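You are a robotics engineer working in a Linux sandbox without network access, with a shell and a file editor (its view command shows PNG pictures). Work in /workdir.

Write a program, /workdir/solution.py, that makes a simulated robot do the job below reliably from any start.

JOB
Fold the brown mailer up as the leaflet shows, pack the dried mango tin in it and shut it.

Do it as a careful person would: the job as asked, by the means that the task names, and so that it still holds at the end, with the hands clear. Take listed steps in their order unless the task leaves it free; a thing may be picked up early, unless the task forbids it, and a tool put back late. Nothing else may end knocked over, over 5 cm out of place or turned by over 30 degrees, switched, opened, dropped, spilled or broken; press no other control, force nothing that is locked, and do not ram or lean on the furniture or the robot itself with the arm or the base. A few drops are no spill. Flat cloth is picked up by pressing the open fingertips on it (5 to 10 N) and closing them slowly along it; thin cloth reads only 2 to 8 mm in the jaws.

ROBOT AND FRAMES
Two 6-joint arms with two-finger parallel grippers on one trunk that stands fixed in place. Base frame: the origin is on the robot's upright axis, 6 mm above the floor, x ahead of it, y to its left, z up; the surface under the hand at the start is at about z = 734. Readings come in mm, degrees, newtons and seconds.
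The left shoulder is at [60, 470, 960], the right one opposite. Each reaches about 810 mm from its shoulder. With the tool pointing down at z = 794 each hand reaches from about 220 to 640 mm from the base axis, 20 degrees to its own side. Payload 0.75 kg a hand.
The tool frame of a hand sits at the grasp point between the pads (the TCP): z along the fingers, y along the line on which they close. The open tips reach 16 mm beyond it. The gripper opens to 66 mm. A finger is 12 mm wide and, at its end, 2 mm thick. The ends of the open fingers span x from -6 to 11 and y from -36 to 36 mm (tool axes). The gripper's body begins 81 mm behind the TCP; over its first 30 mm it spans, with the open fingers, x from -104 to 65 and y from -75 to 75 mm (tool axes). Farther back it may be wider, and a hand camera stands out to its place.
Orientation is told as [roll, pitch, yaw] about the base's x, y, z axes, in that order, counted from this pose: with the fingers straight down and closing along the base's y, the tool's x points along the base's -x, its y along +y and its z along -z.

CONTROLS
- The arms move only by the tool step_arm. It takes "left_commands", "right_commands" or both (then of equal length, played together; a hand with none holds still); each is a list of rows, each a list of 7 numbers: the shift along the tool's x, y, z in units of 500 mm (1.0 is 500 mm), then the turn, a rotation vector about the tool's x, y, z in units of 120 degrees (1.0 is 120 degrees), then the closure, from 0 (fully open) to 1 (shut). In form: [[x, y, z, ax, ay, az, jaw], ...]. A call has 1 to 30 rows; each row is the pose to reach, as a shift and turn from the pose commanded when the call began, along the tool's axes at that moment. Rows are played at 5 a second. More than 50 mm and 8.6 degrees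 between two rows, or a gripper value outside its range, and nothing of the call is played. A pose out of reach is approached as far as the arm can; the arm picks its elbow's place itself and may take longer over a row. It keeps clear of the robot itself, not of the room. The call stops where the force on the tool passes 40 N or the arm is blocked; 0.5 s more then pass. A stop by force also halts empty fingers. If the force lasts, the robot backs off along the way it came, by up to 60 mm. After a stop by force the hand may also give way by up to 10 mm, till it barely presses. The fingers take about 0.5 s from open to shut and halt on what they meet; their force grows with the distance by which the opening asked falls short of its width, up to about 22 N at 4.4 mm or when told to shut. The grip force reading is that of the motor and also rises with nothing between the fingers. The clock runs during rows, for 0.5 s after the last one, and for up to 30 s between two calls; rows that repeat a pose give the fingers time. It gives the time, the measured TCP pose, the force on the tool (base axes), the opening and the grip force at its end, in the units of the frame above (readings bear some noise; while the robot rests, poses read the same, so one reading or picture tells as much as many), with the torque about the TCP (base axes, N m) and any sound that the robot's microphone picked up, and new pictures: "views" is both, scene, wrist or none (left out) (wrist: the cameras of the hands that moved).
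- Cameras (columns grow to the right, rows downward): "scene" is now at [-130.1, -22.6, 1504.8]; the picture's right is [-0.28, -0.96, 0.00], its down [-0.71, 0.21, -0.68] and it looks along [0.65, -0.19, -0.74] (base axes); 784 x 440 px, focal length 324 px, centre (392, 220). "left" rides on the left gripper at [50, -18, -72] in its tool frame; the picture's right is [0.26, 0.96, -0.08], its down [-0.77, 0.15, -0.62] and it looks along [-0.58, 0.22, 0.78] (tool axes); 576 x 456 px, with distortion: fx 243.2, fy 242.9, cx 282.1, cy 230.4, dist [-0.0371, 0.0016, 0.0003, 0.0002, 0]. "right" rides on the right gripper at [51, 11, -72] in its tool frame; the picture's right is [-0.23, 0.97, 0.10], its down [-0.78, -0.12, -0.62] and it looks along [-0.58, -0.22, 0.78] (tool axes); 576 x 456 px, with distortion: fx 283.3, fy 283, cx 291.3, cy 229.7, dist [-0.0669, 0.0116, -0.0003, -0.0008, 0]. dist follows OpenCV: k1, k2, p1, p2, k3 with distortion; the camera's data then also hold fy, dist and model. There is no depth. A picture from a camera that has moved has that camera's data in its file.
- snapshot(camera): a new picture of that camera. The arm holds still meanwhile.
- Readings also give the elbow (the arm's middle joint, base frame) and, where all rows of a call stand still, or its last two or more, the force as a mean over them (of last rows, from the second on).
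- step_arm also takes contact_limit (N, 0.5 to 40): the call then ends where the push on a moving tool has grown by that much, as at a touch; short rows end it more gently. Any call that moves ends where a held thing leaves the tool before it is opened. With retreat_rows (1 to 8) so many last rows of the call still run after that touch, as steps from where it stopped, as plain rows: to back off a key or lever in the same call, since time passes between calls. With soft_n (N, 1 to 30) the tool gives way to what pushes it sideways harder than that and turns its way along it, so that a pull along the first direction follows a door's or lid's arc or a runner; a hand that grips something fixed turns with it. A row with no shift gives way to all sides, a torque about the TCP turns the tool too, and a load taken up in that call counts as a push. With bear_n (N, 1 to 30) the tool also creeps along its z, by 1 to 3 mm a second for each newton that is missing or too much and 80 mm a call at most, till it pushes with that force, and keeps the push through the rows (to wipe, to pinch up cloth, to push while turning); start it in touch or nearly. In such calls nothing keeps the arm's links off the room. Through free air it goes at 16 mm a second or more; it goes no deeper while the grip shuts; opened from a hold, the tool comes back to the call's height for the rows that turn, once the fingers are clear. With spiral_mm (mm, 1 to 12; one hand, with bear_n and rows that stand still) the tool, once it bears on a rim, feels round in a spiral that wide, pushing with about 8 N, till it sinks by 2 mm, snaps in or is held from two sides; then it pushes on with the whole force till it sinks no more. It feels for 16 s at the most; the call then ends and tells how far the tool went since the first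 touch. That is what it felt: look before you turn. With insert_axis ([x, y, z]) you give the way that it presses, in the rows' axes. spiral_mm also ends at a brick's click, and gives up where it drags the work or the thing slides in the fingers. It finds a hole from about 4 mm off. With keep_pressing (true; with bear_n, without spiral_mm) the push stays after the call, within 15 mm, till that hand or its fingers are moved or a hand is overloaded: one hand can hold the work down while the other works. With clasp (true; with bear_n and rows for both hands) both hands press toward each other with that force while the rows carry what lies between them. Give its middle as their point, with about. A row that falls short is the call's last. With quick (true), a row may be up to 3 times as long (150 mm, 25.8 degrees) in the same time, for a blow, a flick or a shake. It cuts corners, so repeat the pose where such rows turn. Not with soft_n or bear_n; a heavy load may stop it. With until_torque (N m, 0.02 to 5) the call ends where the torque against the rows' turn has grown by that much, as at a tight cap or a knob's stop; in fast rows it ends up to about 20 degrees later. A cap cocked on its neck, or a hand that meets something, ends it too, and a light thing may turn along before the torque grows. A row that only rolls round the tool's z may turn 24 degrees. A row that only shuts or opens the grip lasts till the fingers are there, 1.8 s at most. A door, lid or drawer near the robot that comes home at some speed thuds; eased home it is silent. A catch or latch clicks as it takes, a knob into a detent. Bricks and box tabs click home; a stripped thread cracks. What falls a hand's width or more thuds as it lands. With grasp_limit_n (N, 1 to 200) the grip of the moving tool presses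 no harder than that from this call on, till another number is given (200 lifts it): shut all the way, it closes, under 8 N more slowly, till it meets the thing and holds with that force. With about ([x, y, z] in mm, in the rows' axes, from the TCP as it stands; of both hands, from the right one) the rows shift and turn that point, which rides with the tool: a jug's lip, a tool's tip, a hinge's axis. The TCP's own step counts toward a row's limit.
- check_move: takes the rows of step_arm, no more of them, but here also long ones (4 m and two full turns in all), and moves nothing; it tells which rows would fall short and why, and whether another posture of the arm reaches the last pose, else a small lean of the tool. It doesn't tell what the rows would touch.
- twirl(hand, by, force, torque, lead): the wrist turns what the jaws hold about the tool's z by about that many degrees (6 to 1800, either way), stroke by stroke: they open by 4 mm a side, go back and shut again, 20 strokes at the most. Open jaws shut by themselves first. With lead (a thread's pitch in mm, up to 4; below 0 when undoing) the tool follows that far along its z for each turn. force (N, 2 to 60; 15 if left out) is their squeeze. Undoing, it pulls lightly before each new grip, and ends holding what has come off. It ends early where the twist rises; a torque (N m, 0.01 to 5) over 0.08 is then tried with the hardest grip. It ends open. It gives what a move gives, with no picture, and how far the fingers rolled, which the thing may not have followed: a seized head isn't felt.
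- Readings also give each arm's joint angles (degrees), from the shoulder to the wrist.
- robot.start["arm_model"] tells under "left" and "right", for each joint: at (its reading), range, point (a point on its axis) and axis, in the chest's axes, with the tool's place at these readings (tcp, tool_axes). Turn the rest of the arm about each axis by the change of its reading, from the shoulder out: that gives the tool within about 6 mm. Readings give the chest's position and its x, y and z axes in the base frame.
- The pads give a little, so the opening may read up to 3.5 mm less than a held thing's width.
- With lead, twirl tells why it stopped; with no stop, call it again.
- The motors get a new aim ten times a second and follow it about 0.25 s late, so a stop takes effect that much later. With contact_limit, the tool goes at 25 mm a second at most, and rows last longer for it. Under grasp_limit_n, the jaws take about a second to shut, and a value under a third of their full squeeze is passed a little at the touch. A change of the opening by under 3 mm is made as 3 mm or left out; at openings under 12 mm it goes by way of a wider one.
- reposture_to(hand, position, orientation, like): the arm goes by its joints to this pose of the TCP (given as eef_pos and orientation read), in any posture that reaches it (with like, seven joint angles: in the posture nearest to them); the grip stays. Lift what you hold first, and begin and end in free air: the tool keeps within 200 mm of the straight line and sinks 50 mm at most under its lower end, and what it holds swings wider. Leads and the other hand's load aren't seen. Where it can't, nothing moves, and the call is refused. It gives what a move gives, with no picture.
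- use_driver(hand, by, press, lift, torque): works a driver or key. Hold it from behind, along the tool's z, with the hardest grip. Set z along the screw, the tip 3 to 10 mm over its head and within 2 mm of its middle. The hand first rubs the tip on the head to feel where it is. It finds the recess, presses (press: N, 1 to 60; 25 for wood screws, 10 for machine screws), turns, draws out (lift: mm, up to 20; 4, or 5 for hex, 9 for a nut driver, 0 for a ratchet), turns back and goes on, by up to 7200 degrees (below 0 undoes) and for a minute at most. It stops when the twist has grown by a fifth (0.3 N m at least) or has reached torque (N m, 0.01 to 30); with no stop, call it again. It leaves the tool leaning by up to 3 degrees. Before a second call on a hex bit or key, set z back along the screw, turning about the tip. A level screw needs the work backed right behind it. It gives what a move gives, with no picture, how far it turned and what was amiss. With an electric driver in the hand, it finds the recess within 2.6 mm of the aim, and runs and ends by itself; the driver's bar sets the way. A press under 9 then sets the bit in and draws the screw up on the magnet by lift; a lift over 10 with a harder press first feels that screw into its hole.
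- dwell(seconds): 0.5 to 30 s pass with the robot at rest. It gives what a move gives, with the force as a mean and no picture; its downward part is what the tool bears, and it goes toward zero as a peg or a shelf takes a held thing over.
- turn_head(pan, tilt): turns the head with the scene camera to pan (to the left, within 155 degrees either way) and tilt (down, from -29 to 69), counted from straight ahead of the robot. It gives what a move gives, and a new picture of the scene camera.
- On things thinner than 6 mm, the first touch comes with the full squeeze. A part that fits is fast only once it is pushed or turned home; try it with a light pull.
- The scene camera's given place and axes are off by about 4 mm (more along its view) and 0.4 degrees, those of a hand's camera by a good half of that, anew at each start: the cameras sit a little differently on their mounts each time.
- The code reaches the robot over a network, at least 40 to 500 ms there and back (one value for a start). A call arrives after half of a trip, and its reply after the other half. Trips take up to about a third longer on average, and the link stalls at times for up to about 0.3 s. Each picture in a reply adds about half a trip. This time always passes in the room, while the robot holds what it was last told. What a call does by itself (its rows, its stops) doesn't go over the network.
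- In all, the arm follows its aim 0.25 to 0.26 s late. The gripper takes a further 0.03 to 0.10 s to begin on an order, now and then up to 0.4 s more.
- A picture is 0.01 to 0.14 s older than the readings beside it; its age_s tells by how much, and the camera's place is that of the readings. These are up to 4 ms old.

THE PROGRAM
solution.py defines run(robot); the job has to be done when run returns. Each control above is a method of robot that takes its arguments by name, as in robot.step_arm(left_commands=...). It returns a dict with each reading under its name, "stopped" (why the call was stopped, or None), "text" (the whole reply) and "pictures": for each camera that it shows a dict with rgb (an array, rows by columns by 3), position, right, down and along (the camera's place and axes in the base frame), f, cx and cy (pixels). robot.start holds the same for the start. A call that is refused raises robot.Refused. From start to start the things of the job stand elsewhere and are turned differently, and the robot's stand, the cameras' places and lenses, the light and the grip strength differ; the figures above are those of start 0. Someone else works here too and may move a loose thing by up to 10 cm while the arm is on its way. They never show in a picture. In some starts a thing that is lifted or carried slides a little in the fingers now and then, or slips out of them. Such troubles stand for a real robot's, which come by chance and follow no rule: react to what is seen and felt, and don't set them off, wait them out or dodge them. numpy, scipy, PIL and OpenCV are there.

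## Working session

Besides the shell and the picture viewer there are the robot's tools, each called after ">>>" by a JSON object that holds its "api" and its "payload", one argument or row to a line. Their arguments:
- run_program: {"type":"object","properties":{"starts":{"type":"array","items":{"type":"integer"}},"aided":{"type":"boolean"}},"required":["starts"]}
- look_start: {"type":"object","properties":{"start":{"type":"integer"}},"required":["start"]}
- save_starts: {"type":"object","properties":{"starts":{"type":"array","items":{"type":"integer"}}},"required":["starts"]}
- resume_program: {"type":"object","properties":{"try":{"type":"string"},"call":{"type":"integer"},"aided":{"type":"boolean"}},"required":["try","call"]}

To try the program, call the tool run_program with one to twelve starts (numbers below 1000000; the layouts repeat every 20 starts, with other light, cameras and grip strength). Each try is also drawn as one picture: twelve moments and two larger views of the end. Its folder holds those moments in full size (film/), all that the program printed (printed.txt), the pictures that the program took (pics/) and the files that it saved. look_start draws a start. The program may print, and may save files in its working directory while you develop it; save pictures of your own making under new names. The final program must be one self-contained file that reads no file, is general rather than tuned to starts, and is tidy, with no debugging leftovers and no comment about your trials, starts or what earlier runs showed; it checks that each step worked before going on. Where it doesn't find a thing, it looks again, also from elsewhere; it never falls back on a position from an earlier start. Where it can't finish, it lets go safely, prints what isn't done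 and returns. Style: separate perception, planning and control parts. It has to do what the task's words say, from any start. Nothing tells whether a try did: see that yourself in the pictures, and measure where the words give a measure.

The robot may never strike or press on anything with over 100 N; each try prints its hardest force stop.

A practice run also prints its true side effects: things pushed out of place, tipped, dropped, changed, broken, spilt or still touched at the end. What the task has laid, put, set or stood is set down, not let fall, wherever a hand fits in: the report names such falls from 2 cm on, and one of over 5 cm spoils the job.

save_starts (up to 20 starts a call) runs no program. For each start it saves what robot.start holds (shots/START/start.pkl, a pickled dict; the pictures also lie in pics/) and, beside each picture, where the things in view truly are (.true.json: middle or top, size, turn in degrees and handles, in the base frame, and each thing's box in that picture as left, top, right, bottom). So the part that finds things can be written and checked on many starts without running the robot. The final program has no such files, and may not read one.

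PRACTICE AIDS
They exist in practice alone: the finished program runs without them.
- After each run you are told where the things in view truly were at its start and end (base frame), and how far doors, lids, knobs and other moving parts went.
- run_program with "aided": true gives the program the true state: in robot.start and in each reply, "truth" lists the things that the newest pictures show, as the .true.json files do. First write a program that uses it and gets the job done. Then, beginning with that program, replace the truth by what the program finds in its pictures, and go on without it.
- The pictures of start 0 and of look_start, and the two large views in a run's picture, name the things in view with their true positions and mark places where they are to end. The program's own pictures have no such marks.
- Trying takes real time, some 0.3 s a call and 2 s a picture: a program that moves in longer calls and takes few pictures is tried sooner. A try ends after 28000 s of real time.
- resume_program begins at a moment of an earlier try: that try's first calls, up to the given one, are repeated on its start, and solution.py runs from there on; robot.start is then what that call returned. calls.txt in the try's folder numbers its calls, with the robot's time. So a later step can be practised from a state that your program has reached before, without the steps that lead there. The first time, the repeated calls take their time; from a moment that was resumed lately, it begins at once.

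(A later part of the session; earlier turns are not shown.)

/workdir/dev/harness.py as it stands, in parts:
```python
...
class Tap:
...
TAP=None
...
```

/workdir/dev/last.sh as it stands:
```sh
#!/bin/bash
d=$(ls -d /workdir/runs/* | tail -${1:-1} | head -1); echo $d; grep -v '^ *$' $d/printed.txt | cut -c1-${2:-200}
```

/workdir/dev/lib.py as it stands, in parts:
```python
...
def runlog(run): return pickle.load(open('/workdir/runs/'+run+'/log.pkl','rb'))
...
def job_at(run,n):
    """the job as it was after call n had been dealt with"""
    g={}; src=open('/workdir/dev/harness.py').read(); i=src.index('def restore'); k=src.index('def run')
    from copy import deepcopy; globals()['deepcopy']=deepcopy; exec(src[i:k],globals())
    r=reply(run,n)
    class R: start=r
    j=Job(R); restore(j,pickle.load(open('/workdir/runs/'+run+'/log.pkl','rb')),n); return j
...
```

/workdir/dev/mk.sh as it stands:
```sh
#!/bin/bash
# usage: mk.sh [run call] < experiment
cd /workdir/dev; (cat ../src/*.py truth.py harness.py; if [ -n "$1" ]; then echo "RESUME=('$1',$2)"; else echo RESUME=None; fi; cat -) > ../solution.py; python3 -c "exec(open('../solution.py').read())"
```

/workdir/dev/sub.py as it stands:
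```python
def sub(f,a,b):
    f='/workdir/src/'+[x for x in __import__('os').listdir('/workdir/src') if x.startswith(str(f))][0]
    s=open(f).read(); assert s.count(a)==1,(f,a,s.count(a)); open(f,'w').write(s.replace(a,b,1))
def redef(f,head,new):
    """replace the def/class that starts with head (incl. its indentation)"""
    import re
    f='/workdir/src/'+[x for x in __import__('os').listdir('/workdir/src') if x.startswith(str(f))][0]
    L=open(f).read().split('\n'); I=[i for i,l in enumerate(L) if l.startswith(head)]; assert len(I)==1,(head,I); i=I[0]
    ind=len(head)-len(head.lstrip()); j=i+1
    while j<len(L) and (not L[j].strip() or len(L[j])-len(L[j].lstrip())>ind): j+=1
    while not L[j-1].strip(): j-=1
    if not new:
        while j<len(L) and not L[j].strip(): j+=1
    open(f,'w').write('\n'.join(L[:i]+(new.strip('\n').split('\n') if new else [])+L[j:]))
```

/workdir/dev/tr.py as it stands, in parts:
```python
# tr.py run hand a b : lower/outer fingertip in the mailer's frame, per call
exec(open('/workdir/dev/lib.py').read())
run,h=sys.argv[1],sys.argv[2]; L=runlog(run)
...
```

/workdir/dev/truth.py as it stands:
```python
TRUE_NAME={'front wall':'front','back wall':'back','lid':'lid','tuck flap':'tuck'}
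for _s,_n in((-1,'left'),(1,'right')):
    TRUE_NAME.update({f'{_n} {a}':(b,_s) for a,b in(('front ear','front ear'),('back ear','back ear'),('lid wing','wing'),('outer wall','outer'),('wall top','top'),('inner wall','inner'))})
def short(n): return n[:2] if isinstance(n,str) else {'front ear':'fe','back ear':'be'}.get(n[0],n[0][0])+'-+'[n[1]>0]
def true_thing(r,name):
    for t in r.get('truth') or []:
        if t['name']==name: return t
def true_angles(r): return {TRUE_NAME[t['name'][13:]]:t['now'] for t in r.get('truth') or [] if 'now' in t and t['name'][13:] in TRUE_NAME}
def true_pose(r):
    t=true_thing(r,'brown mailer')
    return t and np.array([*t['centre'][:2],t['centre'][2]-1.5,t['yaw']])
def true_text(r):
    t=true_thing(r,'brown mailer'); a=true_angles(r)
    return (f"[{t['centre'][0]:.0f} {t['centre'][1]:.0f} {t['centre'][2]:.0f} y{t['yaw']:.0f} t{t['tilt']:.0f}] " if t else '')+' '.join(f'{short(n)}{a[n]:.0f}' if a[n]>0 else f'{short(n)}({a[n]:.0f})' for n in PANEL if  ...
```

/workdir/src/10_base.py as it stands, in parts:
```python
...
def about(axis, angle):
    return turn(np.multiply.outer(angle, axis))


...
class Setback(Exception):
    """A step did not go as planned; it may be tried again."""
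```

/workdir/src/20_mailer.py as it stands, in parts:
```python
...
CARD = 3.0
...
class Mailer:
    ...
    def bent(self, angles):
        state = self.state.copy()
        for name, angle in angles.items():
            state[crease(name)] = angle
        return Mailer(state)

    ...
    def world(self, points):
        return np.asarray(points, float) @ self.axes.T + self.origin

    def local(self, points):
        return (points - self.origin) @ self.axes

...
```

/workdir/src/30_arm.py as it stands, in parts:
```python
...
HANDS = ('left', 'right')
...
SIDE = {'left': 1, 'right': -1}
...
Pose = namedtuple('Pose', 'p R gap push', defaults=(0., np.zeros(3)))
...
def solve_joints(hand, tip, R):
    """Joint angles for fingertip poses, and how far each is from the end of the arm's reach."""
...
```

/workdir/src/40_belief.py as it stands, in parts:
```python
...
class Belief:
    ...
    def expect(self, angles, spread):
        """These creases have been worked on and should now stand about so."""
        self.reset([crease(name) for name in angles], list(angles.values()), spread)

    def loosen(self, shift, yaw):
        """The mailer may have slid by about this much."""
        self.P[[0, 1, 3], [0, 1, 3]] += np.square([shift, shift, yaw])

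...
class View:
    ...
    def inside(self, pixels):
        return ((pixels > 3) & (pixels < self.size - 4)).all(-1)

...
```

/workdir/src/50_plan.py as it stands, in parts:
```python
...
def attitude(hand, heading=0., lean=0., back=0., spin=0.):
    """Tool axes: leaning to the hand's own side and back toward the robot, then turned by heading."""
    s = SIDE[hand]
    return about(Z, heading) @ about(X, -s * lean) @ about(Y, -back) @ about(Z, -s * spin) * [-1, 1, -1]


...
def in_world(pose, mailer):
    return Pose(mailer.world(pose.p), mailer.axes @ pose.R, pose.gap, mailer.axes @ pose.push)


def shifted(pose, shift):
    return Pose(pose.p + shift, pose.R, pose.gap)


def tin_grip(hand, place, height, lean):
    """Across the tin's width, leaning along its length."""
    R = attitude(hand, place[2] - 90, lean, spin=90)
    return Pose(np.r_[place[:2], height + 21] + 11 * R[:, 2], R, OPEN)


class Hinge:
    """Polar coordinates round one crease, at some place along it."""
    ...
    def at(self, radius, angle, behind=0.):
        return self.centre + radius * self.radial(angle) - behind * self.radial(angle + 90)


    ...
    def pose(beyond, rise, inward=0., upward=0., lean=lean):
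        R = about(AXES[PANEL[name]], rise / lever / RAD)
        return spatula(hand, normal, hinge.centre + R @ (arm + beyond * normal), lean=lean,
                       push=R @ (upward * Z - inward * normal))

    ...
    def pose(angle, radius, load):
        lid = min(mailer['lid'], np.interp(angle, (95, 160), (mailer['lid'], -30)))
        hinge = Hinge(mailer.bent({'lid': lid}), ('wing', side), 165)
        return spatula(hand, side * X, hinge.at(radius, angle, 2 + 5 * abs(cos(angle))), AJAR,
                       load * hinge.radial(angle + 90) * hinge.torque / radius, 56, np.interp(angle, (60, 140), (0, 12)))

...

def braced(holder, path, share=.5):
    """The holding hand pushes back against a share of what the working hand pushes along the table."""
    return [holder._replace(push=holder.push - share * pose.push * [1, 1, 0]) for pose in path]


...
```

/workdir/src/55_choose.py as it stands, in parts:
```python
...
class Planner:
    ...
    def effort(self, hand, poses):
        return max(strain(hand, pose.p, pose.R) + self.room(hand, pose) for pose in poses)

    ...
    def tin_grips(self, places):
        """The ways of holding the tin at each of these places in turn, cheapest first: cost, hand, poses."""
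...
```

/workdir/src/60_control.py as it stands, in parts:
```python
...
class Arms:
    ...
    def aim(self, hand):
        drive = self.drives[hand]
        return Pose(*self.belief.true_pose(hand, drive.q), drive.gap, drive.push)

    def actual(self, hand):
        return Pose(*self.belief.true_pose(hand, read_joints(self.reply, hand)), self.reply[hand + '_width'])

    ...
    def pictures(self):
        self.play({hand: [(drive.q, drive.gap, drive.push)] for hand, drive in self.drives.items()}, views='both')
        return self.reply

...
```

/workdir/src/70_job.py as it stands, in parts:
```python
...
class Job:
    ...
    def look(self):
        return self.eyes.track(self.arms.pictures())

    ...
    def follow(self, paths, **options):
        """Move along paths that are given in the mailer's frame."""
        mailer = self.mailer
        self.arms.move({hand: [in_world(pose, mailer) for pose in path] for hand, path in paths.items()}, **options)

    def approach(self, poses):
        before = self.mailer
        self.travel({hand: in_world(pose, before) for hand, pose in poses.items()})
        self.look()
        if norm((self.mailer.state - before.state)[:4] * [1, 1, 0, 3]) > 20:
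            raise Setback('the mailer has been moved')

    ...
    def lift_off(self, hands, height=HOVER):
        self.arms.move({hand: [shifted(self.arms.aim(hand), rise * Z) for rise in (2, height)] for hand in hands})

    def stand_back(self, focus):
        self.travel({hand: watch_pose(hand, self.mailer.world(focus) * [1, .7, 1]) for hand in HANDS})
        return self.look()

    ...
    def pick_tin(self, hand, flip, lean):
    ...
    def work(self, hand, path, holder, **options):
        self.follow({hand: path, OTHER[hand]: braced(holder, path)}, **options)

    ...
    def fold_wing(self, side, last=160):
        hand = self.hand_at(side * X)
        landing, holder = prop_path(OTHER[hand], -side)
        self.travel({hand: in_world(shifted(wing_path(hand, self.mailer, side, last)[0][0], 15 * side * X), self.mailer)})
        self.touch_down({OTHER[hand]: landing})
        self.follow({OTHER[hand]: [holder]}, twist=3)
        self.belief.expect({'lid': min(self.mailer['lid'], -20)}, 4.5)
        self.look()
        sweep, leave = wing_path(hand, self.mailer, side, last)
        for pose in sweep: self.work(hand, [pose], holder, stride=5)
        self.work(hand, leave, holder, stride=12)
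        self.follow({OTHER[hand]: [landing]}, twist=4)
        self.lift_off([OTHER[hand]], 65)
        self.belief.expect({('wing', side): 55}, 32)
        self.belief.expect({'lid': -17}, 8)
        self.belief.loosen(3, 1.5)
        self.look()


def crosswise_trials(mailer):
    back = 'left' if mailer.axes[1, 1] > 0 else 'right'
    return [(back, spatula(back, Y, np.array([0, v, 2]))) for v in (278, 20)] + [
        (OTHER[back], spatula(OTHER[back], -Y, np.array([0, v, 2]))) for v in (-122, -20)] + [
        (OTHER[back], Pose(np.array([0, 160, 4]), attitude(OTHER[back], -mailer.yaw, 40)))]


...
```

View /tmp/m.png

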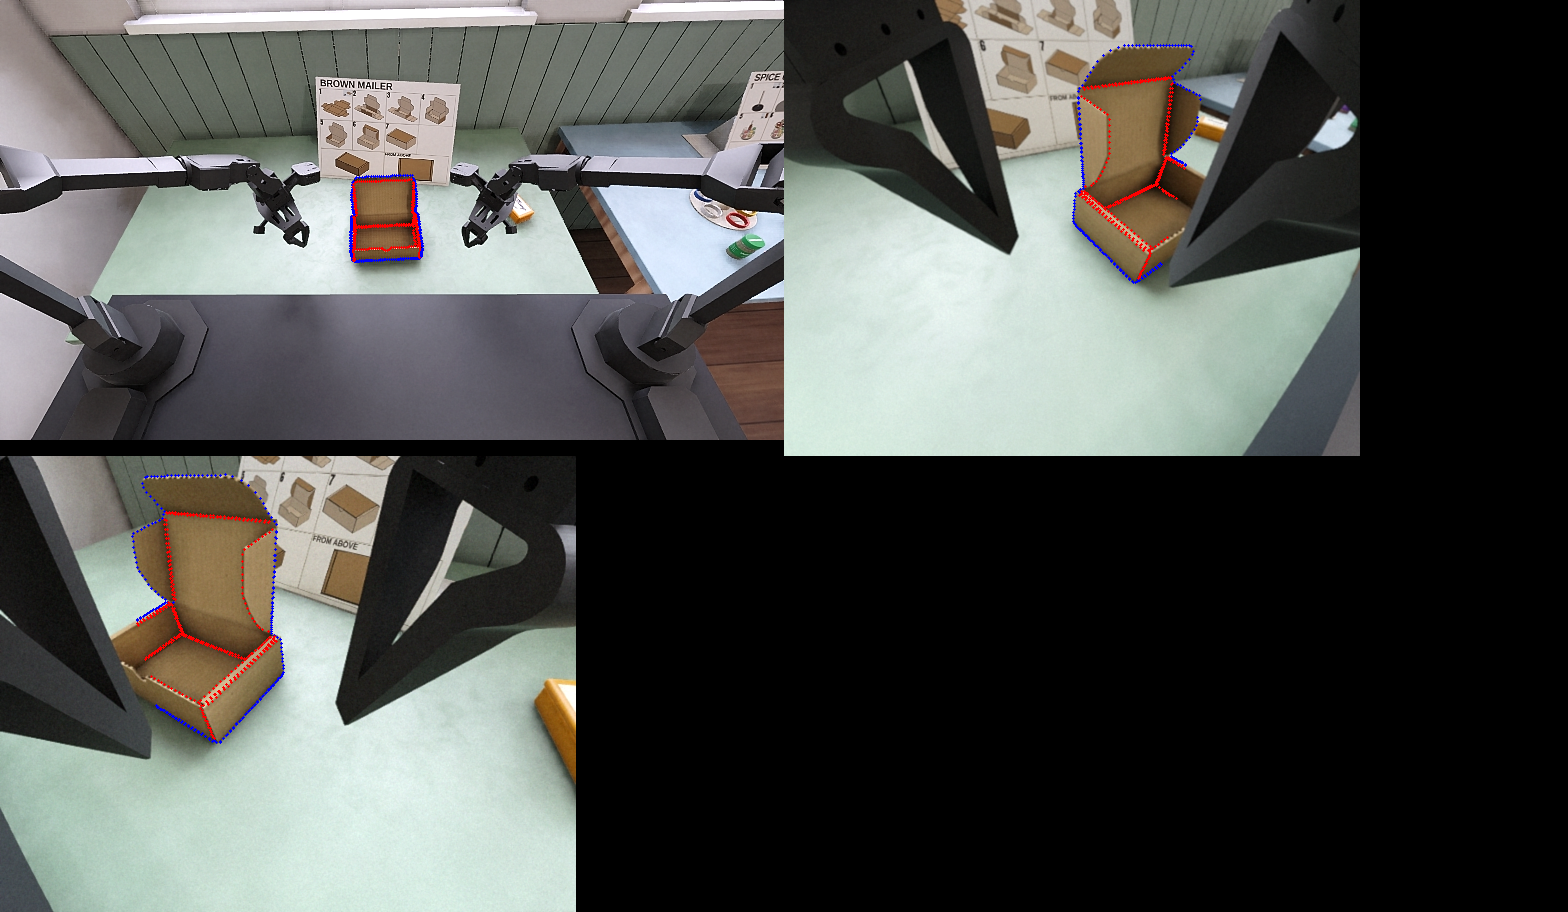

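```bash
cd /workdir && python3 - <<'E'
exec(open('/workdir/dev/sub.py').read())
sub(50,"def braced(",'''def packing_path(grip, side):
    """Take the tin low to the side of the tray, just over the wall, tilted clear of the lid, and down to the floor."""
    return [Pose(grip.p + [u * side, v, z], about(X, tilt) @ grip.R, 0, -down * Z) for u, v, z, tilt, down in (
        (185, -12, 16, 0, 0), (175, -12, 72, 9, 0), (0, -12, 72, 9, 0), (0, -8, 35, 5, 0), (0, -2, 12, 1, 0), (0, -1, CARD, 0, 6))]


def braced(''')
sub(70,"        for pose in sweep: self.work(hand, [pose], holder, stride=5)\n","        self.work(hand, sweep, holder, stride=5)\n")
sub(70,"\n\ndef crosswise_trials",'''
    def carry(self, hand, path, **options):
        self.follow({hand: path}, **options)
        if not 50 < self.arms.actual(hand).gap < 60:
            raise Setback('the tin has slipped from the fingers')

    def pack_tin(self):
        box = self.mailer.state[[0, 1, 3]]
        (_, hand, flip, lean), way = min((self.plan.tin_grips([self.belief.tin, box + way * Z]), way) for way in (0, 180))
        self.pick_tin(hand, flip, lean)
        mailer = self.mailer
        held = in_mailer(shifted(self.arms.aim(hand), 16 * Z), mailer)
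        grip = in_mailer(tin_grip(hand, mailer.state[[0, 1, 3]] + (way + flip) * Z, mailer.origin[2], lean), mailer)
        path = packing_path(grip, np.sign(held.p[0]))
        wide = shifted(held, X * (max(held.p[0], path[0].p[0], key=abs) - held.p[0]))
        self.belief.tin = None
        self.carry(hand, [held, wide, path[0]], stride=20)
        self.look()
        self.carry(hand, path[1:3], stride=20)
        self.carry(hand, path[3:], stride=8)
        if self.arms.actual(hand).p[2] > self.mailer.world(path[-1].p)[2] + 8:
            raise Setback('the tin does not go down into the tray')
        self.follow({hand: [path[-1]._replace(gap=63, push=0 * Z)]}, pause=2)
        self.follow({hand: [pose._replace(gap=63) for pose in path[-2:0:-1]]}, stride=12)
        self.belief.loosen(5, 2)
        self.look()


def crosswise_trials''')
sub(50,"def shifted(",'''def in_mailer(pose, mailer):
    return Pose(mailer.local(pose.p), mailer.axes.T @ pose.R, pose.gap, mailer.axes.T @ pose.push)


def shifted(''')
E
dev/mk.sh 064_start0 257 <<'E'
def main(j):
    Tap.verbose=2
    j.look()
    j.pack_tin()
    print(true_thing(TAP.last,'dried mango tin'))
    j.stand_back(0*X)
    print(true_thing(TAP.last,'dried mango tin'))
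E
```

```text
(no output)
```

>>> {"api": "resume_program", "payload": {
  "try": "064_start0",
  "call": 257,
  "aided": true
}}

```text
start 0: the program ran to its end; ended at 712 s after 17 calls; force stops 0; side effects: none; picture: runs/065_start0/film.png
truly, at the start (base frame, mm): brown mailer middle [366.0, 130.0, 735.0], turned 48.0 degrees; dried mango tin middle [428.0, -286.0, 751.0], turned -156.0 degrees; brown mailer inside top [363.0, 133.0, 737.0], turned 48.0 degrees; brown mailer right outer wall middle [444.0, 217.0, 735.0], turned to -0.0 degrees (shut 90.0, open 0.0); brown mailer right wall top middle [464.0, 240.0, 735.0], turned to 0.0 degrees (shut 90.0, open 0.0); brown mailer right back ear middle [380.0, 268.0, 735.0], turned to 0.0 degrees (shut 90.0, open 0.0); brown mailer right inner wall middle [484.0, 261.0, 735.0], turned to 0.0 degrees (shut 90.0, open 0.0); brown mailer right front ear middle [501.0, 159.0, 735.0], turned to -0.0 degrees (shut 90.0, open 0.0); brown mailer back wall middle [304.0, 185.0, 735.0], turned to -0.0 degrees (shut 90.0, open 0.0); brown mailer front wall middle [427.0, 75.0, 735.0], turned to 0.0 degrees (shut 90.0, open 0.0); brown mailer right lid wing middle [308.0, 314.0, 735.0], turned to 0.0 degrees (shut 90.0, open 0.0); brown mailer lid middle [243.0, 240.0, 735.0], turned to -0.0 degrees (shut 90.0, open 0.0); brown mailer left front ear middle [351.0, -8.0, 735.0], turned to -0.0 degrees (shut 90.0, open 0.0); brown mailer left outer wall middle [287.0, 42.0, 735.0], turned to -0.0 degrees (shut 90.0, open 0.0); brown mailer left back ear middle [230.0, 101.0, 735.0], turned to 0.0 degrees (shut 90.0, open 0.0); brown mailer left inner wall middle [247.0, -2.0, 735.0], turned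 to 0.0 degrees (shut 90.0, open 0.0)
truly, at the end (base frame, mm): brown mailer middle [384.0, 13.0, 735.0], turned -87.0 degrees; dried mango tin middle [379.0, 12.0, 754.0], turned -86.0 degrees; brown mailer inside top [388.0, 14.0, 737.0], turned -87.0 degrees; brown mailer left wall top middle [379.0, 101.0, 788.0], turned to 93.0 degrees (shut 90.0, open 0.0); brown mailer left lid wing middle [433.0, 97.0, 847.0], turned to 86.7 degrees (shut 90.0, open 0.0); brown mailer right wall top middle [389.0, -74.0, 788.0], turned to 92.7 degrees (shut 90.0, open 0.0); brown mailer left outer wall middle [379.0, 104.0, 762.0], turned to 89.5 degrees (shut 90.0, open 0.0); brown mailer left inner wall middle [379.0, 97.0, 762.0], turned to 86.3 degrees (shut 90.0, open 0.0); brown mailer right lid wing middle [442.0, -63.0, 847.0], turned to 90.7 degrees (shut 90.0, open 0.0); brown mailer right outer wall middle [390.0, -78.0, 762.0], turned to 89.5 degrees (shut 90.0, open 0.0); brown mailer right inner wall middle [389.0, -70.0, 762.0], turned to 86.5 degrees (shut 90.0, open 0.0); brown mailer front wall middle [328.0, 10.0, 761.0], turned to 89.7 degrees (shut 90.0, open 0.0); brown mailer tuck flap middle [457.0, 18.0, 913.0], turned to 50.6 degrees (shut 90.0, open 0.0); brown mailer lid middle [456.0, 18.0, 841.0], turned to -14.4 degrees (shut 90.0, open 0.0); brown mailer back wall middle [441.0, 17.0, 762.0], turned to 89.1 degrees (shut 90.0, open 0.0)
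truly, parts that move: brown mailer right outer wall turns from 90 (shut) to 0 (open) degrees: -0 at the start, -0 to 89.5 on the way, 89.5 at the end; brown mailer right wall top turns from 90 (shut) to 0 (open) degrees: 0 at the start, 0 to 92.7 on the way, 92.7 at the end; brown mailer right back ear turns from 90 (shut) to 0 (open) degrees: 0 at the start, 0 to 0 on the way, 0 at the end; brown mailer right inner wall turns from 90 (shut) to 0 (open) degrees: 0 at the start, 0 to 86.5 on the way, 86.5 at the end; brown mailer right front ear turns from 90 (shut) to 0 (open) degrees: -0 at the start, -0 to -0 on the way, -0 at the end; brown mailer back wall turns from 90 (shut) to 0 (open) degrees: -0 at the start, -0 to 89.3 on the way, 89.1 at the end; brown mailer front wall turns from 90 (shut) to 0 (open) degrees: 0 at the start, 0 to 89.9 on the way, 89.7 at the end; brown mailer right lid wing turns from 90 (shut) to 0 (open) degrees: 0 at the start, 0 to 172 on the way, 90.7 at the end
```

```bash
cd /workdir && dev/last.sh
```

```text
/workdir/runs/065_start0
#258 671s look q0.89 [376 9 736 y-87] fr90 ba89 li(-14) tu49 fe-86 be-89 w-88 o-89 t-92 i-95 fe+88 be+86 w+91 o+89 t+88 i+91 | [381 12 735 y-87 t0] fr90 ba89 li(-14) tu50 w-87 o-90 t-93 i-86 w+91 o+90
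#259 675s r(420,121,54)e(-1,1,-5)w66 F(1,-6,1) | [381 12 735 y-87 t0] fr90 ba89 li(-14) tu50 w-87 o-90 t-93 i-86 w+91 o+90 t+93 i+86
#261 678s r(414,115,46)e(-3,2,-4)w66 F(-1,1,2) | [381 12 735 y-87 t0] fr90 ba89 li(-14) tu50 w-87 o-90 t-93 i-86 w+91 t+93 i+86
#263 681s r(414,116,46)e(-3,2,-4)w66 F(1,-3,1) | [381 12 735 y-87 t0] fr90 ba89 li(-14) tu50 w-87 o-90 t-93 i-86 w+91 t+93 i+86
#264 684s r(413,113,6)e(-4,0,-4)w66 F(1,0,3) | [381 12 735 y-87 t0] fr90 ba89 li(-14) tu50 w-87 o-90 t-93 i-86 w+91 t+93 i+86
#265 686s r(407,111,6)e(-4,0,-4)w54 F(0,0,3) | [381 12 735 y-87 t0] fr90 ba89 li(-14) tu50 w-87 o-90 t-93 i-86 w+91 t+93 i+86
#266 690s r(183,11,25)e(-2,-4,-1)w54 F(4,-4,1) | [381 12 735 y-87 t0] fr90 ba89 li(-14) tu50 w-87 o-90 t-93 i-86 w+91 t+93 i+86
#267 691s look q0.81 [376 10 736 y-87] fr90 ba89 li(-14) tu49 fe-86 be-89 w-88 o-89 t-92 i-95 fe+88 be+86 w+91 o+89 t+88 i+91 | [381 12 735 y-87 t0] fr90 ba89 li(-14) fe-90 be-90 w-87 o-90 t-93 i-86 w
#268 695s r(1,14,83)e(1,-1,-3)w54 F(9,-6,-1) | [381 12 735 y-87 t0] fr90 ba89 li(-14) fe-90 be-90 w-87 o-90 t-93 i-86 w+91 o+90 t+93 i+86
#269 698s r(0,24,14)e(0,-2,1)w54 F(10,-8,13) | [382 13 735 y-87 t0] fr90 ba89 li(-17) fe-90 be-90 w-87 o-90 t-93 i-86 w+91 o+90 t+93 i+86
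#270 700s r(-1,31,14)e(-1,0,1)w64 F(-9,7,-3) | [384 13 735 y-87 t0] fr90 ba89 li(-16) fe-90 be-90 w-87 o-90 t-93 i-86 w+91 o+90 t+93 i+86
#271 706s r(174,21,88)e(0,2,1)w64 F(-5,5,-3) | [384 13 735 y-87 t0] fr90 ba89 li(-14) tu51 fe-90 w-87 o-90 t-93 i-86 w+91 o+90 t+93 i+86
#272 707s look q0.90 [379 10 736 y-87] fr90 ba89 li(-14) tu49 fe-86 be-89 w-88 o-89 t-92 i-95 fe+88 be+86 w+91 o+89 t+88 i+91 | [384 13 735 y-87 t0] fr90 ba89 li(-14) tu51 fe-90 w-87 o-90 t-93 i-86 w+
{'name': 'dried mango tin', 'centre': [379.0, 12.0, 754.0], 'size': [120.0, 56.0, 34.0], 'yaw': -86.0, 'tilt': 0, 'foot_top_z': [737.0, 771.0]}
#273 710s l(-222,-53,144)e(-1,-1,-2)w66 F(-5,-4,0) r(220,-77,149)e(1,1,4)w64 F(-3,4,-2) | [384 13 735 y-87 t0] fr90 li(-14) tu51 fe-90 be-90 w-87 o-90 t-93 i-86 w+91 o+90 t+93 i+86
#274 711s look q0.89 [379 10 736 y-87] fr90 ba89 li(-14) tu49 fe-86 be-89 w-88 o-89 t-92 i-95 fe+88 be+86 w+92 o+89 t+88 i+91 | [384 13 735 y-87 t0] fr90 ba89 li(-14) tu51 w-87 o-90 t-93 i-86 w+91 o+9
{'name': 'dried mango tin', 'centre': [379.0, 12.0, 754.0], 'size': [120.0, 56.0, 34.0], 'yaw': -86.0, 'tilt': 0, 'foot_top_z': [737.0, 771.0]}
```

```bash
cd /workdir && python3 - <<'E'
exec(open('/workdir/dev/sub.py').read())
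sub(50,"def braced(",'''def lid_pose(hand, tip, gap, tilt, lean, push=np.zeros(3)):
    """Jaws across the lid's creases, with the tip of the front finger at tip."""
    R = about(X, tilt)
    return Pose(tip + R[:, 1] * gap / 2, R @ attitude(hand, 90, lean, spin=90), gap, push)


def shutting_path(hand, mailer, lean=15):
    """Come down astride the lid's end so that one finger bends the tuck in; take both down till the tuck is inside."""
    path = []
    for lid, tuck, gap, tilt, down in (
            (mailer['lid'], mailer['tuck'], 55, 0, 0), (-8, 80, 55, 0, 2), (-5, 102, 50, 0, 4), (2, 118, 34, 0, 5),
            (16, 120, 34, 0, 5), (30, 120, 36, 2, 4), (45, 120, 36, 15, 3), (58, 120, 36, 28, 2), (70, 116, 38, 38, 2)):
        tip = Hinge(mailer.bent({'lid': lid}), 'tuck', -15 * SIDE[hand]).at(33, tuck, 2)
        path.append(lid_pose(hand, tip, gap, tilt, lean, -down * Z))
    return [shifted(path[0], 25 * Z)] + path


def braced(''')
exec(open('/workdir/dev/lib.py').read())
j=job_at('065_start0',274); m=j.mailer
for hand in HANDS:
  for lean in (0,15,30,45):
    print(hand,lean)
    for p in shutting_path(hand,m,lean)[::3]:
        w=in_world(p,m); q,sp=solve_joints(hand,w.p,w.R); print('  ',p.p.round(),q.round(),round(sp),round(j.plan.effort(hand,[w])))
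E
```

```text
left 0
   [-15.  96. 214.] [ 47.  60.  11.  -0. 109. -40.] -34 2386
   [-15.  60. 162.] [ 50.  59.  22.  -0.  99. -37.] 3 151
   [-15.   3. 123.] [ 55.  44.  57.  -2.  78. -31.] 47 0
   [-15. -29.  72.] [ 71.  40.  85. -47.  54.  13.] 122 0
left 15
   [-15.  96. 214.] [ 43.  50.  30.  10.  89. -43.] 8 45
   [-15.  60. 162.] [ 46.  41.  57.  10.  71. -43.] 47 0
   [-15.   3. 123.] [ 52.  35.  76.   8.  56. -39.] 94 0
   [-15. -29.  72.] [ 69.  33. 101. -62.  33.  27.] 175 0
left 30
   [-15.  96. 214.] [ 39.  37.  58.  24.  65. -54.] 50 0
   [-15.  60. 162.] [ 42.  34.  74.  26.  53. -57.] 89 0
   [-15.   3. 123.] [ 48.  29.  90.  28.  39. -58.] 139 0
   [-15. -29.  72.] [  64.   30.  112. -108.   19.   69.] 220 0
left 45
   [-15.  96. 214.] [ 35.  32.  74.  44.  52. -72.] 88 0
   [-15.  60. 162.] [ 38.  30.  87.  52.  42. -82.] 127 0
   [-15.   3. 123.] [ 44.  27. 101.  65.  31. -95.] 177 0
   [-15. -29.  72.] [  59.   30.  120. -173.   26.  128.] 251 200
right 0
   [ 15.  96. 214.] [ 49.  61.  11.   0. 108. -45.] -57 5240
   [ 15.  60. 162.] [ 51.  65.  11.   0. 104. -42.] -19 1196
   [ 15.   3. 123.] [ 56.  49.  47.  -2.  82. -37.] 30 0
   [ 15. -29.  72.] [ 71.  40.  85. -48.  50.   8.] 120 0
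right 15
   [ 15.  96. 214.] [ 45.  60.  11.  11.  98. -46.] -18 1153
   [ 15.  60. 162.] [ 47.  49.  42.  11.  79. -47.] 22 0
   [ 15.   3. 123.] [ 52.  39.  68.  10.  60. -45.] 74 0
   [ 15. -29.  72.] [ 68.  34.  99. -62.  29.  21.] 170 0
right 30
   [ 15.  96. 214.] [ 41.  47.  41.  24.  75. -55.] 20 0
   [ 15.  60. 162.] [ 43.  40.  63.  26.  60. -60.] 61 0
   [ 15.   3. 123.] [ 48.  33.  83.  29.  44. -63.] 115 0
   [ 15. -29.  72.] [  63.   31.  110. -118.   13.   73.] 210 21
right 45
   [ 15.  96. 214.] [ 37.  39.  60.  43.  60. -72.] 55 0
   [ 15.  60. 162.] [ 39.  36.  76.  49.  49. -81.] 95 0
   [ 15.   3. 123.] [ 44.  31.  93.  60.  37. -94.] 149 0
   [ 15. -29.  72.] [ 56.  32. 116. 169.  24. 139.] 235 145
```

```bash
cd /workdir && python3 - <<'E'
exec(open('/workdir/dev/sub.py').read())
redef(50,"def shutting_path",'''def shutting_path(hand, mailer):
    """Come down astride the lid's end so that one finger bends the tuck in; take both down till the tuck is inside."""
    path = []
    for lid, tuck, gap, tilt, lean, down in (
            (mailer['lid'], mailer['tuck'], 55, 4, 32, 0), (-8, 80, 55, 2, 30, 2), (-5, 102, 50, 0, 27, 4),
            (2, 118, 34, 0, 25, 5), (16, 120, 34, 0, 22, 5), (30, 120, 36, 2, 18, 4), (45, 120, 36, 15, 15, 3),
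            (58, 120, 36, 28, 12, 2), (70, 116, 38, 38, 10, 2)):
        tip = Hinge(mailer.bent({'lid': lid}), 'tuck', -15 * SIDE[hand]).at(33, tuck, 2)
        path.append(lid_pose(hand, tip, gap, tilt, lean, -down * Z))
    return [shifted(path[0], 25 * Z)] + path
''')
E
dev/mk.sh 065_start0 274 <<'E'
def main(j):
    Tap.verbose=2
    hand='left'
    j.approach({hand:shutting_path(hand,j.mailer)[0]})
    for p in shutting_path(hand,j.mailer)[1:]:
        j.follow({hand:[p]},stride=5,twist=3)
    j.arms.pictures()
E
```

```text
(no output)
```

>>> {"api": "resume_program", "payload": {
  "try": "065_start0",
  "call": 274,
  "aided": true
}}

```text
start 0: the program ran to its end; ended at 738 s after 12 calls; force stops 0; side effects: mailer lid is still touched; mailer flap is still touched; picture: runs/066_start0/film.png
truly, at the start (base frame, mm): brown mailer middle [366.0, 130.0, 735.0], turned 48.0 degrees; dried mango tin middle [428.0, -286.0, 751.0], turned -156.0 degrees; brown mailer inside top [363.0, 133.0, 737.0], turned 48.0 degrees; brown mailer right outer wall middle [444.0, 217.0, 735.0], turned to -0.0 degrees (shut 90.0, open 0.0); brown mailer right wall top middle [464.0, 240.0, 735.0], turned to 0.0 degrees (shut 90.0, open 0.0); brown mailer right back ear middle [380.0, 268.0, 735.0], turned to 0.0 degrees (shut 90.0, open 0.0); brown mailer right inner wall middle [484.0, 261.0, 735.0], turned to 0.0 degrees (shut 90.0, open 0.0); brown mailer right front ear middle [501.0, 159.0, 735.0], turned to -0.0 degrees (shut 90.0, open 0.0); brown mailer back wall middle [304.0, 185.0, 735.0], turned to -0.0 degrees (shut 90.0, open 0.0); brown mailer front wall middle [427.0, 75.0, 735.0], turned to 0.0 degrees (shut 90.0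, open 0.0); brown mailer right lid wing middle [308.0, 314.0, 735.0], turned to 0.0 degrees (shut 90.0, open 0.0); brown mailer lid middle [243.0, 240.0, 735.0], turned to -0.0 degrees (shut 90.0, open 0.0); brown mailer left front ear middle [351.0, -8.0, 735.0], turned to -0.0 degrees (shut 90.0, open 0.0); brown mailer left outer wall middle [287.0, 42.0, 735.0], turned to -0.0 degrees (shut 90.0, open 0.0); brown mailer left back ear middle [230.0, 101.0, 735.0], turned to 0.0 degrees (shut 90.0, open 0.0); brown mailer left inner wall middle [247.0, -2.0, 735.0], turned to 0.0 degrees (shut 90.0, open 0.0)
truly, at the end (base frame, mm): brown mailer middle [385.0, 14.0, 735.0], turned -87.0 degrees; dried mango tin middle [379.0, 9.0, 754.0], turned -86.0 degrees; brown mailer tuck flap middle [342.0, 11.0, 804.0], turned to 121.5 degrees (shut 90.0, open 0.0); brown mailer lid middle [388.0, 14.0, 808.0], turned to 67.9 degrees (shut 90.0, open 0.0); brown mailer front wall middle [328.0, 11.0, 761.0], turned to 89.4 degrees (shut 90.0, open 0.0); brown mailer left lid wing middle [376.0, 94.0, 790.0], turned to 88.1 degrees (shut 90.0, open 0.0); brown mailer left wall top middle [380.0, 101.0, 788.0], turned to 92.9 degrees (shut 90.0, open 0.0); brown mailer left inner wall middle [380.0, 98.0, 762.0], turned to 86.3 degrees (shut 90.0, open 0.0); brown mailer left outer wall middle [379.0, 105.0, 762.0], turned to 89.5 degrees (shut 90.0, open 0.0); brown mailer right lid wing middle [385.0, -66.0, 790.0], turned to 90.7 degrees (shut 90.0, open 0.0); brown mailer back wall middle [440.0, 17.0, 762.0], turned to 91.5 degrees (shut 90.0, open 0.0); brown mailer right wall top middle [390.0, -74.0, 788.0], turned to 92.7 degrees (shut 90.0, open 0.0); brown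 mailer right inner wall middle [390.0, -70.0, 762.0], turned to 86.5 degrees (shut 90.0, open 0.0); brown mailer right outer wall middle [390.0, -77.0, 762.0], turned to 89.5 degrees (shut 90.0, open 0.0); leaflet middle [709.0, 14.0, 866.0], turned -96.0 degrees
truly, parts that move: brown mailer right outer wall turns from 90 (shut) to 0 (open) degrees: -0 at the start, -0 to 89.5 on the way, 89.5 at the end; brown mailer right wall top turns from 90 (shut) to 0 (open) degrees: 0 at the start, 0 to 92.7 on the way, 92.7 at the end; brown mailer right back ear turns from 90 (shut) to 0 (open) degrees: 0 at the start, 0 to 89.5 on the way, 89.5 at the end; brown mailer right inner wall turns from 90 (shut) to 0 (open) degrees: 0 at the start, 0 to 86.5 on the way, 86.5 at the end; brown mailer right front ear turns from 90 (shut) to 0 (open) degrees: -0 at the start, -0 to 89.5 on the way, 89.5 at the end; brown mailer back wall turns from 90 (shut) to 0 (open) degrees: -0 at the start, -0 to 91.5 on the way, 91.5 at the end; brown mailer front wall turns from 90 (shut) to 0 (open) degrees: 0 at the start, 0 to 89.9 on the way, 89.4 at the end; brown mailer right lid wing turns from 90 (shut) to 0 (open) degrees: 0 at the start, 0 to 90.7 on the way, 90.7 at the end
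```

```bash
cd /workdir && dev/last.sh
```

```text
/workdir/runs/066_start0
#275 715s l(-14,123,217)e(1,0,-1)w54 F(2,1,3) | [384 14 735 y-87 t0] ba89 li(-14) tu51 be-90 w-87 o-90 t-93 i-86 be+90 w+91 o+90 t+93 i+86
#276 716s look q0.90 [379 10 736 y-87] fr90 ba89 li(-14) tu49 fe-86 be-89 w-88 o-89 t-91 i-95 fe+88 be+86 w+92 o+89 t+88 i+91 | [384 14 735 y-87 t0] fr89 ba89 li(-14) tu51 w-87 o-90 t-93 i-86 fe+90 w+
#277 719s l(-15,122,190)e(0,-1,-2)w54 F(1,0,2) | [384 14 735 y-87 t0] fr89 ba89 li(-14) tu58 w-87 o-90 t-93 i-86 fe+90 w+91 o+90 t+93 i+86
#278 721s l(-18,101,176)e(-3,3,-1)w54 F(7,9,2) | [384 14 735 y-87 t0] fr89 ba91 li(-3) tu73 w-87 o-90 t-93 i-86 fe+90 w+91 o+90 t+93 i+86
#279 723s l(-18,88,162)e(-3,3,0)w50 F(-5,-4,7) | [384 14 735 y-87 t0] fr89 ba91 tu110 w-87 o-90 t-93 i-86 fe+90 w+91 o+90 t+93 i+86
#280 725s l(-16,59,153)e(-1,0,4)w34 F(5,4,5) | [384 14 735 y-87 t0] fr89 ba91 li4 tu119 w-87 o-90 t-93 i-86 fe+90 w+91 o+90 t+93 i+86
#281 728s l(-16,37,137)e(-1,-1,-1)w33 F(8,6,2) | [384 14 735 y-87 t0] fr89 ba91 li13 tu124 w-87 t-93 i-86 fe+90 w+91 o+90 t+93 i+86
#282 730s l(-16,24,127)e(-1,4,3)w35 F(5,5,4) | [383 14 735 y-87 t0] fr89 ba92 li23 tu124 w-87 t-93 i-86 fe+90 w+91 o+90 t+93 i+86
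#283 732s l(-16,6,113)e(-1,2,2)w35 F(8,5,1) | [383 14 735 y-87 t0] fr89 ba92 li40 tu125 w-87 t-93 i-86 fe+90 w+91 o+90 t+93 i+86
#284 734s l(-14,-7,96)e(1,0,-1)w35 F(1,-1,6) | [384 13 735 y-87 t0] fr89 ba91 li56 tu125 w-88 t-93 i-86 fe+90 w+91 o+90 t+93 i+86
#285 736s l(-15,-14,83)e(0,0,0)w36 F(2,1,4) | [385 14 735 y-87 t0] fr89 ba92 li68 tu122 w-88 t-93 i-86 fe+90 w+91 o+90 t+93 i+86
```

```bash
cd /workdir && python3 - <<'E'
exec(open('/workdir/dev/sub.py').read())
sub(50,"def braced(",'''def pressing_path(hand):
    """Swing the front finger off the tuck while the other one presses the lid home."""
    return [lid_pose(hand, np.array([-15 * SIDE[hand], v, z]) - about(X, tilt)[:, 1] * gap, gap, tilt, 12, -down * Z)
            for v, z, gap, tilt, down in ((-17, 77, 40, 22, 3), (-19, 71, 54, 6, 4), (-22, 57, 56, 0, 6), (-22, 55, 56, 0, 14))]


def braced(''')
E
dev/mk.sh 066_start0 286 <<'E'
def main(j):
    Tap.verbose=2
    hand='left'
    for p in pressing_path(hand):
        j.follow({hand:[p]},stride=4,twist=3)
    j.follow({hand:[p]},pause=10)
    j.lift_off([hand],40)
    j.follow({hand:[in_mailer(j.arms.aim(hand),j.mailer)]},pause=20)
    j.belief.expect({'lid':88,'tuck':90},4)
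    j.stand_back(0*X)
E
```

```text
(no output)
```

>>> {"api": "resume_program", "payload": {
  "try": "066_start0",
  "call": 286,
  "aided": true
}}

```text
start 0: the program ran to its end; ended at 761 s after 9 calls; force stops 0; side effects: none; picture: runs/067_start0/film.png
truly, at the start (base frame, mm): brown mailer middle [366.0, 130.0, 735.0], turned 48.0 degrees; dried mango tin middle [428.0, -286.0, 751.0], turned -156.0 degrees; brown mailer inside top [363.0, 133.0, 737.0], turned 48.0 degrees; brown mailer right outer wall middle [444.0, 217.0, 735.0], turned to -0.0 degrees (shut 90.0, open 0.0); brown mailer right wall top middle [464.0, 240.0, 735.0], turned to 0.0 degrees (shut 90.0, open 0.0); brown mailer right back ear middle [380.0, 268.0, 735.0], turned to 0.0 degrees (shut 90.0, open 0.0); brown mailer right inner wall middle [484.0, 261.0, 735.0], turned to 0.0 degrees (shut 90.0, open 0.0); brown mailer right front ear middle [501.0, 159.0, 735.0], turned to -0.0 degrees (shut 90.0, open 0.0); brown mailer back wall middle [304.0, 185.0, 735.0], turned to -0.0 degrees (shut 90.0, open 0.0); brown mailer front wall middle [427.0, 75.0, 735.0], turned to 0.0 degrees (shut 90.0, open 0.0); brown mailer right lid wing middle [308.0, 314.0, 735.0], turned to 0.0 degrees (shut 90.0, open 0.0); brown mailer lid middle [243.0, 240.0, 735.0], turned to -0.0 degrees (shut 90.0, open 0.0); brown mailer left front ear middle [351.0, -8.0, 735.0], turned to -0.0 degrees (shut 90.0, open 0.0); brown mailer left outer wall middle [287.0, 42.0, 735.0], turned to -0.0 degrees (shut 90.0, open 0.0); brown mailer left back ear middle [230.0, 101.0, 735.0], turned to 0.0 degrees (shut 90.0, open 0.0); brown mailer left inner wall middle [247.0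, -2.0, 735.0], turned to 0.0 degrees (shut 90.0, open 0.0)
truly, at the end (base frame, mm): brown mailer left wall top middle [381.0, 103.0, 788.0], turned to 92.9 degrees (shut 90.0, open 0.0); brown mailer right wall top middle [390.0, -72.0, 788.0], turned to 92.7 degrees (shut 90.0, open 0.0); brown mailer left outer wall middle [380.0, 106.0, 762.0], turned to 89.5 degrees (shut 90.0, open 0.0); brown mailer left lid wing middle [381.0, 95.0, 767.0], turned to 88.8 degrees (shut 90.0, open 0.0); brown mailer left inner wall middle [381.0, 99.0, 762.0], turned to 86.3 degrees (shut 90.0, open 0.0); brown mailer right outer wall middle [391.0, -76.0, 762.0], turned to 89.5 degrees (shut 90.0, open 0.0); brown mailer right lid wing middle [390.0, -64.0, 767.0], turned to 90.7 degrees (shut 90.0, open 0.0); brown mailer right inner wall middle [390.0, -68.0, 762.0], turned to 86.5 degrees (shut 90.0, open 0.0); brown mailer lid middle [386.0, 15.0, 786.0], turned to 91.0 degrees (shut 90.0, open 0.0); brown mailer front wall middle [329.0, 12.0, 761.0], turned to 89.0 degrees (shut 90.0, open 0.0); brown mailer tuck flap middle [332.0, 12.0, 761.0], turned to 88.5 degrees (shut 90.0, open 0.0); brown mailer back wall middle [441.0, 18.0, 762.0], turned to 91.4 degrees (shut 90.0, open 0.0)
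truly, parts that move: brown mailer right outer wall turns from 90 (shut) to 0 (open) degrees: -0 at the start, -0 to 89.5 on the way, 89.5 at the end; brown mailer right wall top turns from 90 (shut) to 0 (open) degrees: 0 at the start, 0 to 92.7 on the way, 92.7 at the end; brown mailer right back ear turns from 90 (shut) to 0 (open) degrees: 0 at the start, 0 to 89.5 on the way, 89.5 at the end; brown mailer right inner wall turns from 90 (shut) to 0 (open) degrees: 0 at the start, 0 to 86.5 on the way, 86.5 at the end; brown mailer right front ear turns from 90 (shut) to 0 (open) degrees: -0 at the start, -0 to -0 on the way, -0 at the end; brown mailer back wall turns from 90 (shut) to 0 (open) degrees: -0 at the start, -0 to 91.5 on the way, 91.4 at the end; brown mailer front wall turns from 90 (shut) to 0 (open) degrees: 0 at the start, 0 to 89.4 on the way, 89 at the end; brown mailer right lid wing turns from 90 (shut) to 0 (open) degrees: 0 at the start, 0 to 90.7 on the way, 90.7 at the end
```

```bash
cd /workdir && dev/last.sh
```

```text
/workdir/runs/067_start0
#287 740s l(-17,-17,76)e(-2,-1,-1)w41 F(1,-1,-2) | [386 15 735 y-87 t0] fr89 ba91 li74 tu101 w-88 o-90 t-93 i-86 w+91 o+90 t+93 i+86
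#288 743s l(-19,-18,66)e(-4,1,-5)w55 F(-6,-2,2) | [385 15 735 y-87 t0] fr89 ba91 li83 tu96 w-88 o-90 t-93 i-86 w+91 o+90 t+93 i+86
#289 745s l(-20,-19,54)e(-4,3,-3)w55 F(-8,-3,8) | [385 15 735 y-87 t0] fr89 ba91 li91 tu89 w-89 o-90 t-93 i-86 w+91 o+90 t+93 i+86
#290 746s l(-19,-20,54)e(-4,3,-1)w55 F(-5,-2,20) | [385 15 735 y-87 t0] fr89 ba91 li91 tu88 w-89 o-90 t-93 i-86 w+91 o+90 t+93 i+86
#291 749s l(-19,-20,54)e(-4,3,-1)w55 F(-5,0,20) | [385 15 735 y-87 t0] fr89 ba91 li91 tu88 w-89 o-90 t-93 i-86 w+91 o+90 t+93 i+86
#292 752s l(-16,-21,92)e(-1,1,-3)w55 F(1,1,-4) | [386 15 735 y-87 t0] fr89 ba91 li91 tu88 w-89 o-90 t-93 i-86 w+91 o+90 t+93 i+86
#293 757s l(-17,-21,92)e(-2,1,-3)w55 F(0,0,-5) | [386 15 735 y-87 t0] fr89 ba91 li91 tu88 w-89 o-90 t-93 i-86 w+91 o+90 t+93 i+86
#294 759s l(-219,-52,149)e(2,0,3)w65 F(5,4,-1) r(220,-79,149)e(1,0,3)w64 F(-2,3,-1) | [386 15 735 y-87 t0] fr89 ba91 li91 tu88 w-89 o-90 t-93 i-86 w+91 o+90 t+93 i+86
#295 760s look q0.88 [380 11 736 y-87] fr90 ba89 li94 tu90 fe-86 be-89 w-88 o-89 t-92 i-95 fe+88 be+86 w+92 o+89 t+88 i+91 | fr89 ba91 li91 tu88 w-89 o-90 t-93 i-86 w+91 o+90 t+93 i+86
```

View /workdir/runs/067_start0/film.png

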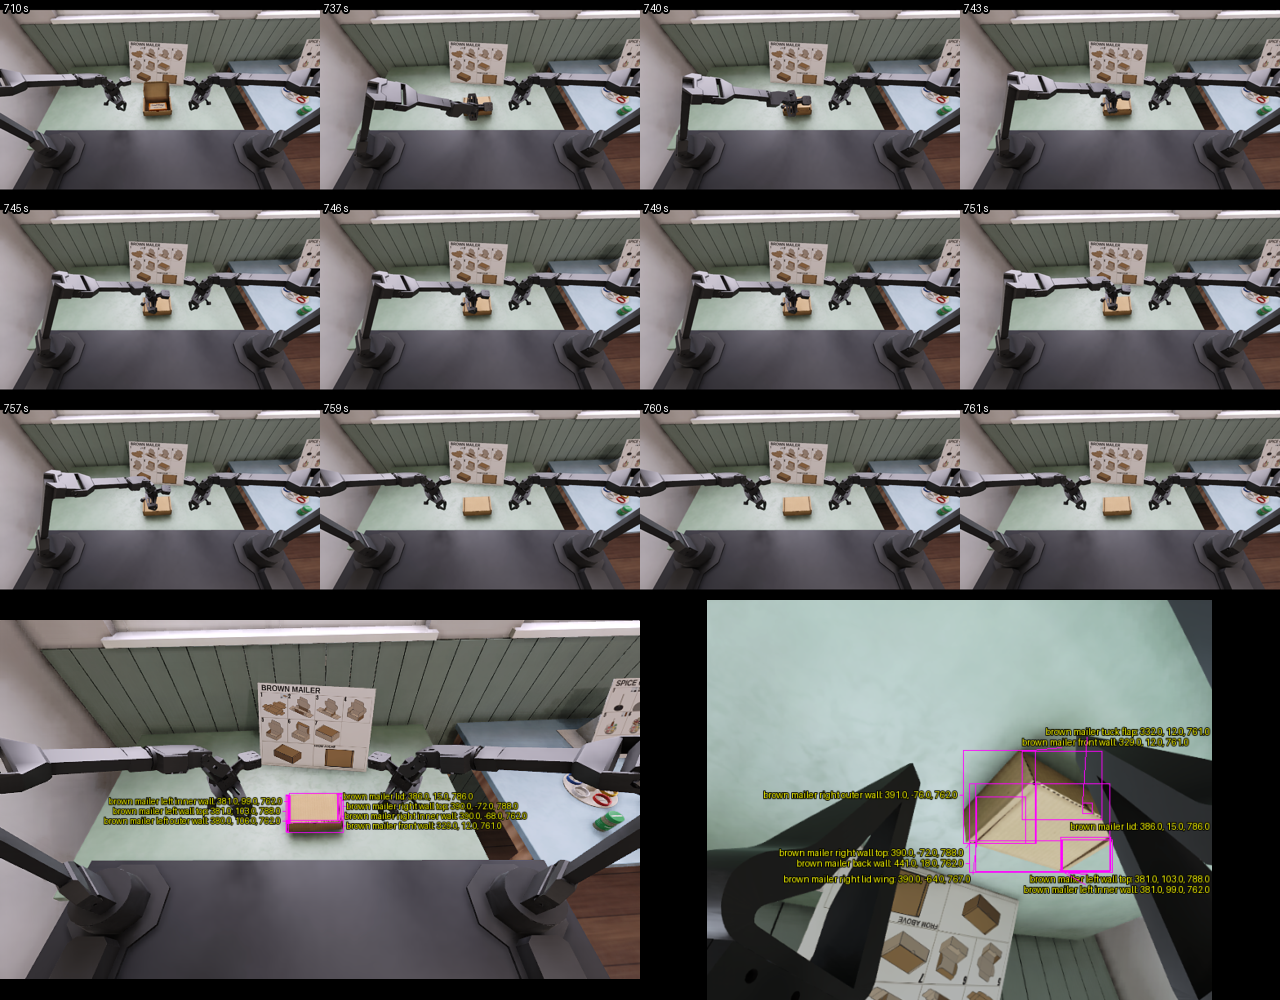

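```bash
cd /workdir && python3 - <<'E'
exec(open('/workdir/dev/lib.py').read())
for run in sorted(os.listdir('runs'))[-14:]:
    try: L=runlog(run)
    except Exception: continue
    for n,r in L.items():
        if 'click' in r['text'] or 'heard' in r['text']:
            print(run,n,[k for k in r if not k.startswith(('left','right'))], [l for l in r['text'].split('\n') if 'heard' in l])
E
grep -h "stopped" runs/*/printed.txt | sed 's/[0-9.]\+/N/g' | cut -c1-170 | sort | uniq -c | sort -rn | head; ls -la --time-style=full-iso runs/036_start1/pics | sed -n '4p;$p'; tail -1 runs/036_start1/calls.txt
```

```text
060_start0 212 ['stopped', 'text', 'time', 'chest position', 'chest axes', 'head pan, tilt', 'heard', 'truth', 'v2', 'pics', 'call', 'state'] ['heard: click, click']
063_start0 175 ['stopped', 'text', 'time', 'chest position', 'chest axes', 'head pan, tilt', 'heard', 'truth', 'v2', 'pics', 'call', 'state'] ['heard: click, click']
063_start0 198 ['stopped', 'text', 'time', 'chest position', 'chest axes', 'head pan, tilt', 'heard', 'truth', 'v2', 'pics', 'call', 'state'] ['heard: click, click']
     11    ! N stopped in row N (right hand): the held thing left the tool; the commanded pose is now the measured one
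      5 <run_path>NSetback: the move was stopped in row N (left hand): the force on the tool passed its limit at N N (the readings are from after the stop); the commanded pose is
      5    ! N stopped in row N (left hand): the force on the tool passed its limit at N N (the readings are from after the stop); the commanded pose is now the measured one
      2 STOP stopped in row N (left hand): the force on the tool passed its limit at N N (the readings are from after the stop); the commanded pose is now the measured one
      1 stopped in row N (right hand): the force on the tool changed by as much as was asked; the commanded pose now lies on the row's line, as far along as the tool got
      1 dict_keys(['stopped', 'text', 'time', 'left_eef_pos', 'left_orientation', 'left_wrist_force', 'left_torque', 'left_width', 'left_grasp_force', 'left_joint angles', 'left_
      1 STOP stopped in row N (right hand): the force on the tool changed by as much as was asked; the commanded pose now lies on the row's line, as far along as the tool got
      1 STOP stopped in row N (left hand): the force on the tool passed its limit at N N (the readings are from after the stop) (hand on the other arm); the commanded pose is now
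      1 STOP stopped in row N (left hand): the force on the tool changed by as much as was asked; the commanded pose now lies on the row's line, as far along as the tool got
      1 STOP stopped in row N (left hand): the arm was blocked; the commanded pose is now the measured one
-rw-r--r-- 1 agent agent    276 1970-01-01 00:00:00.000000000 +0000 000_left.json
-rw-r--r-- 1 agent agent 500340 1970-01-01 00:00:00.000000000 +0000 127_scene.png
108 258.8 s step_arm
```

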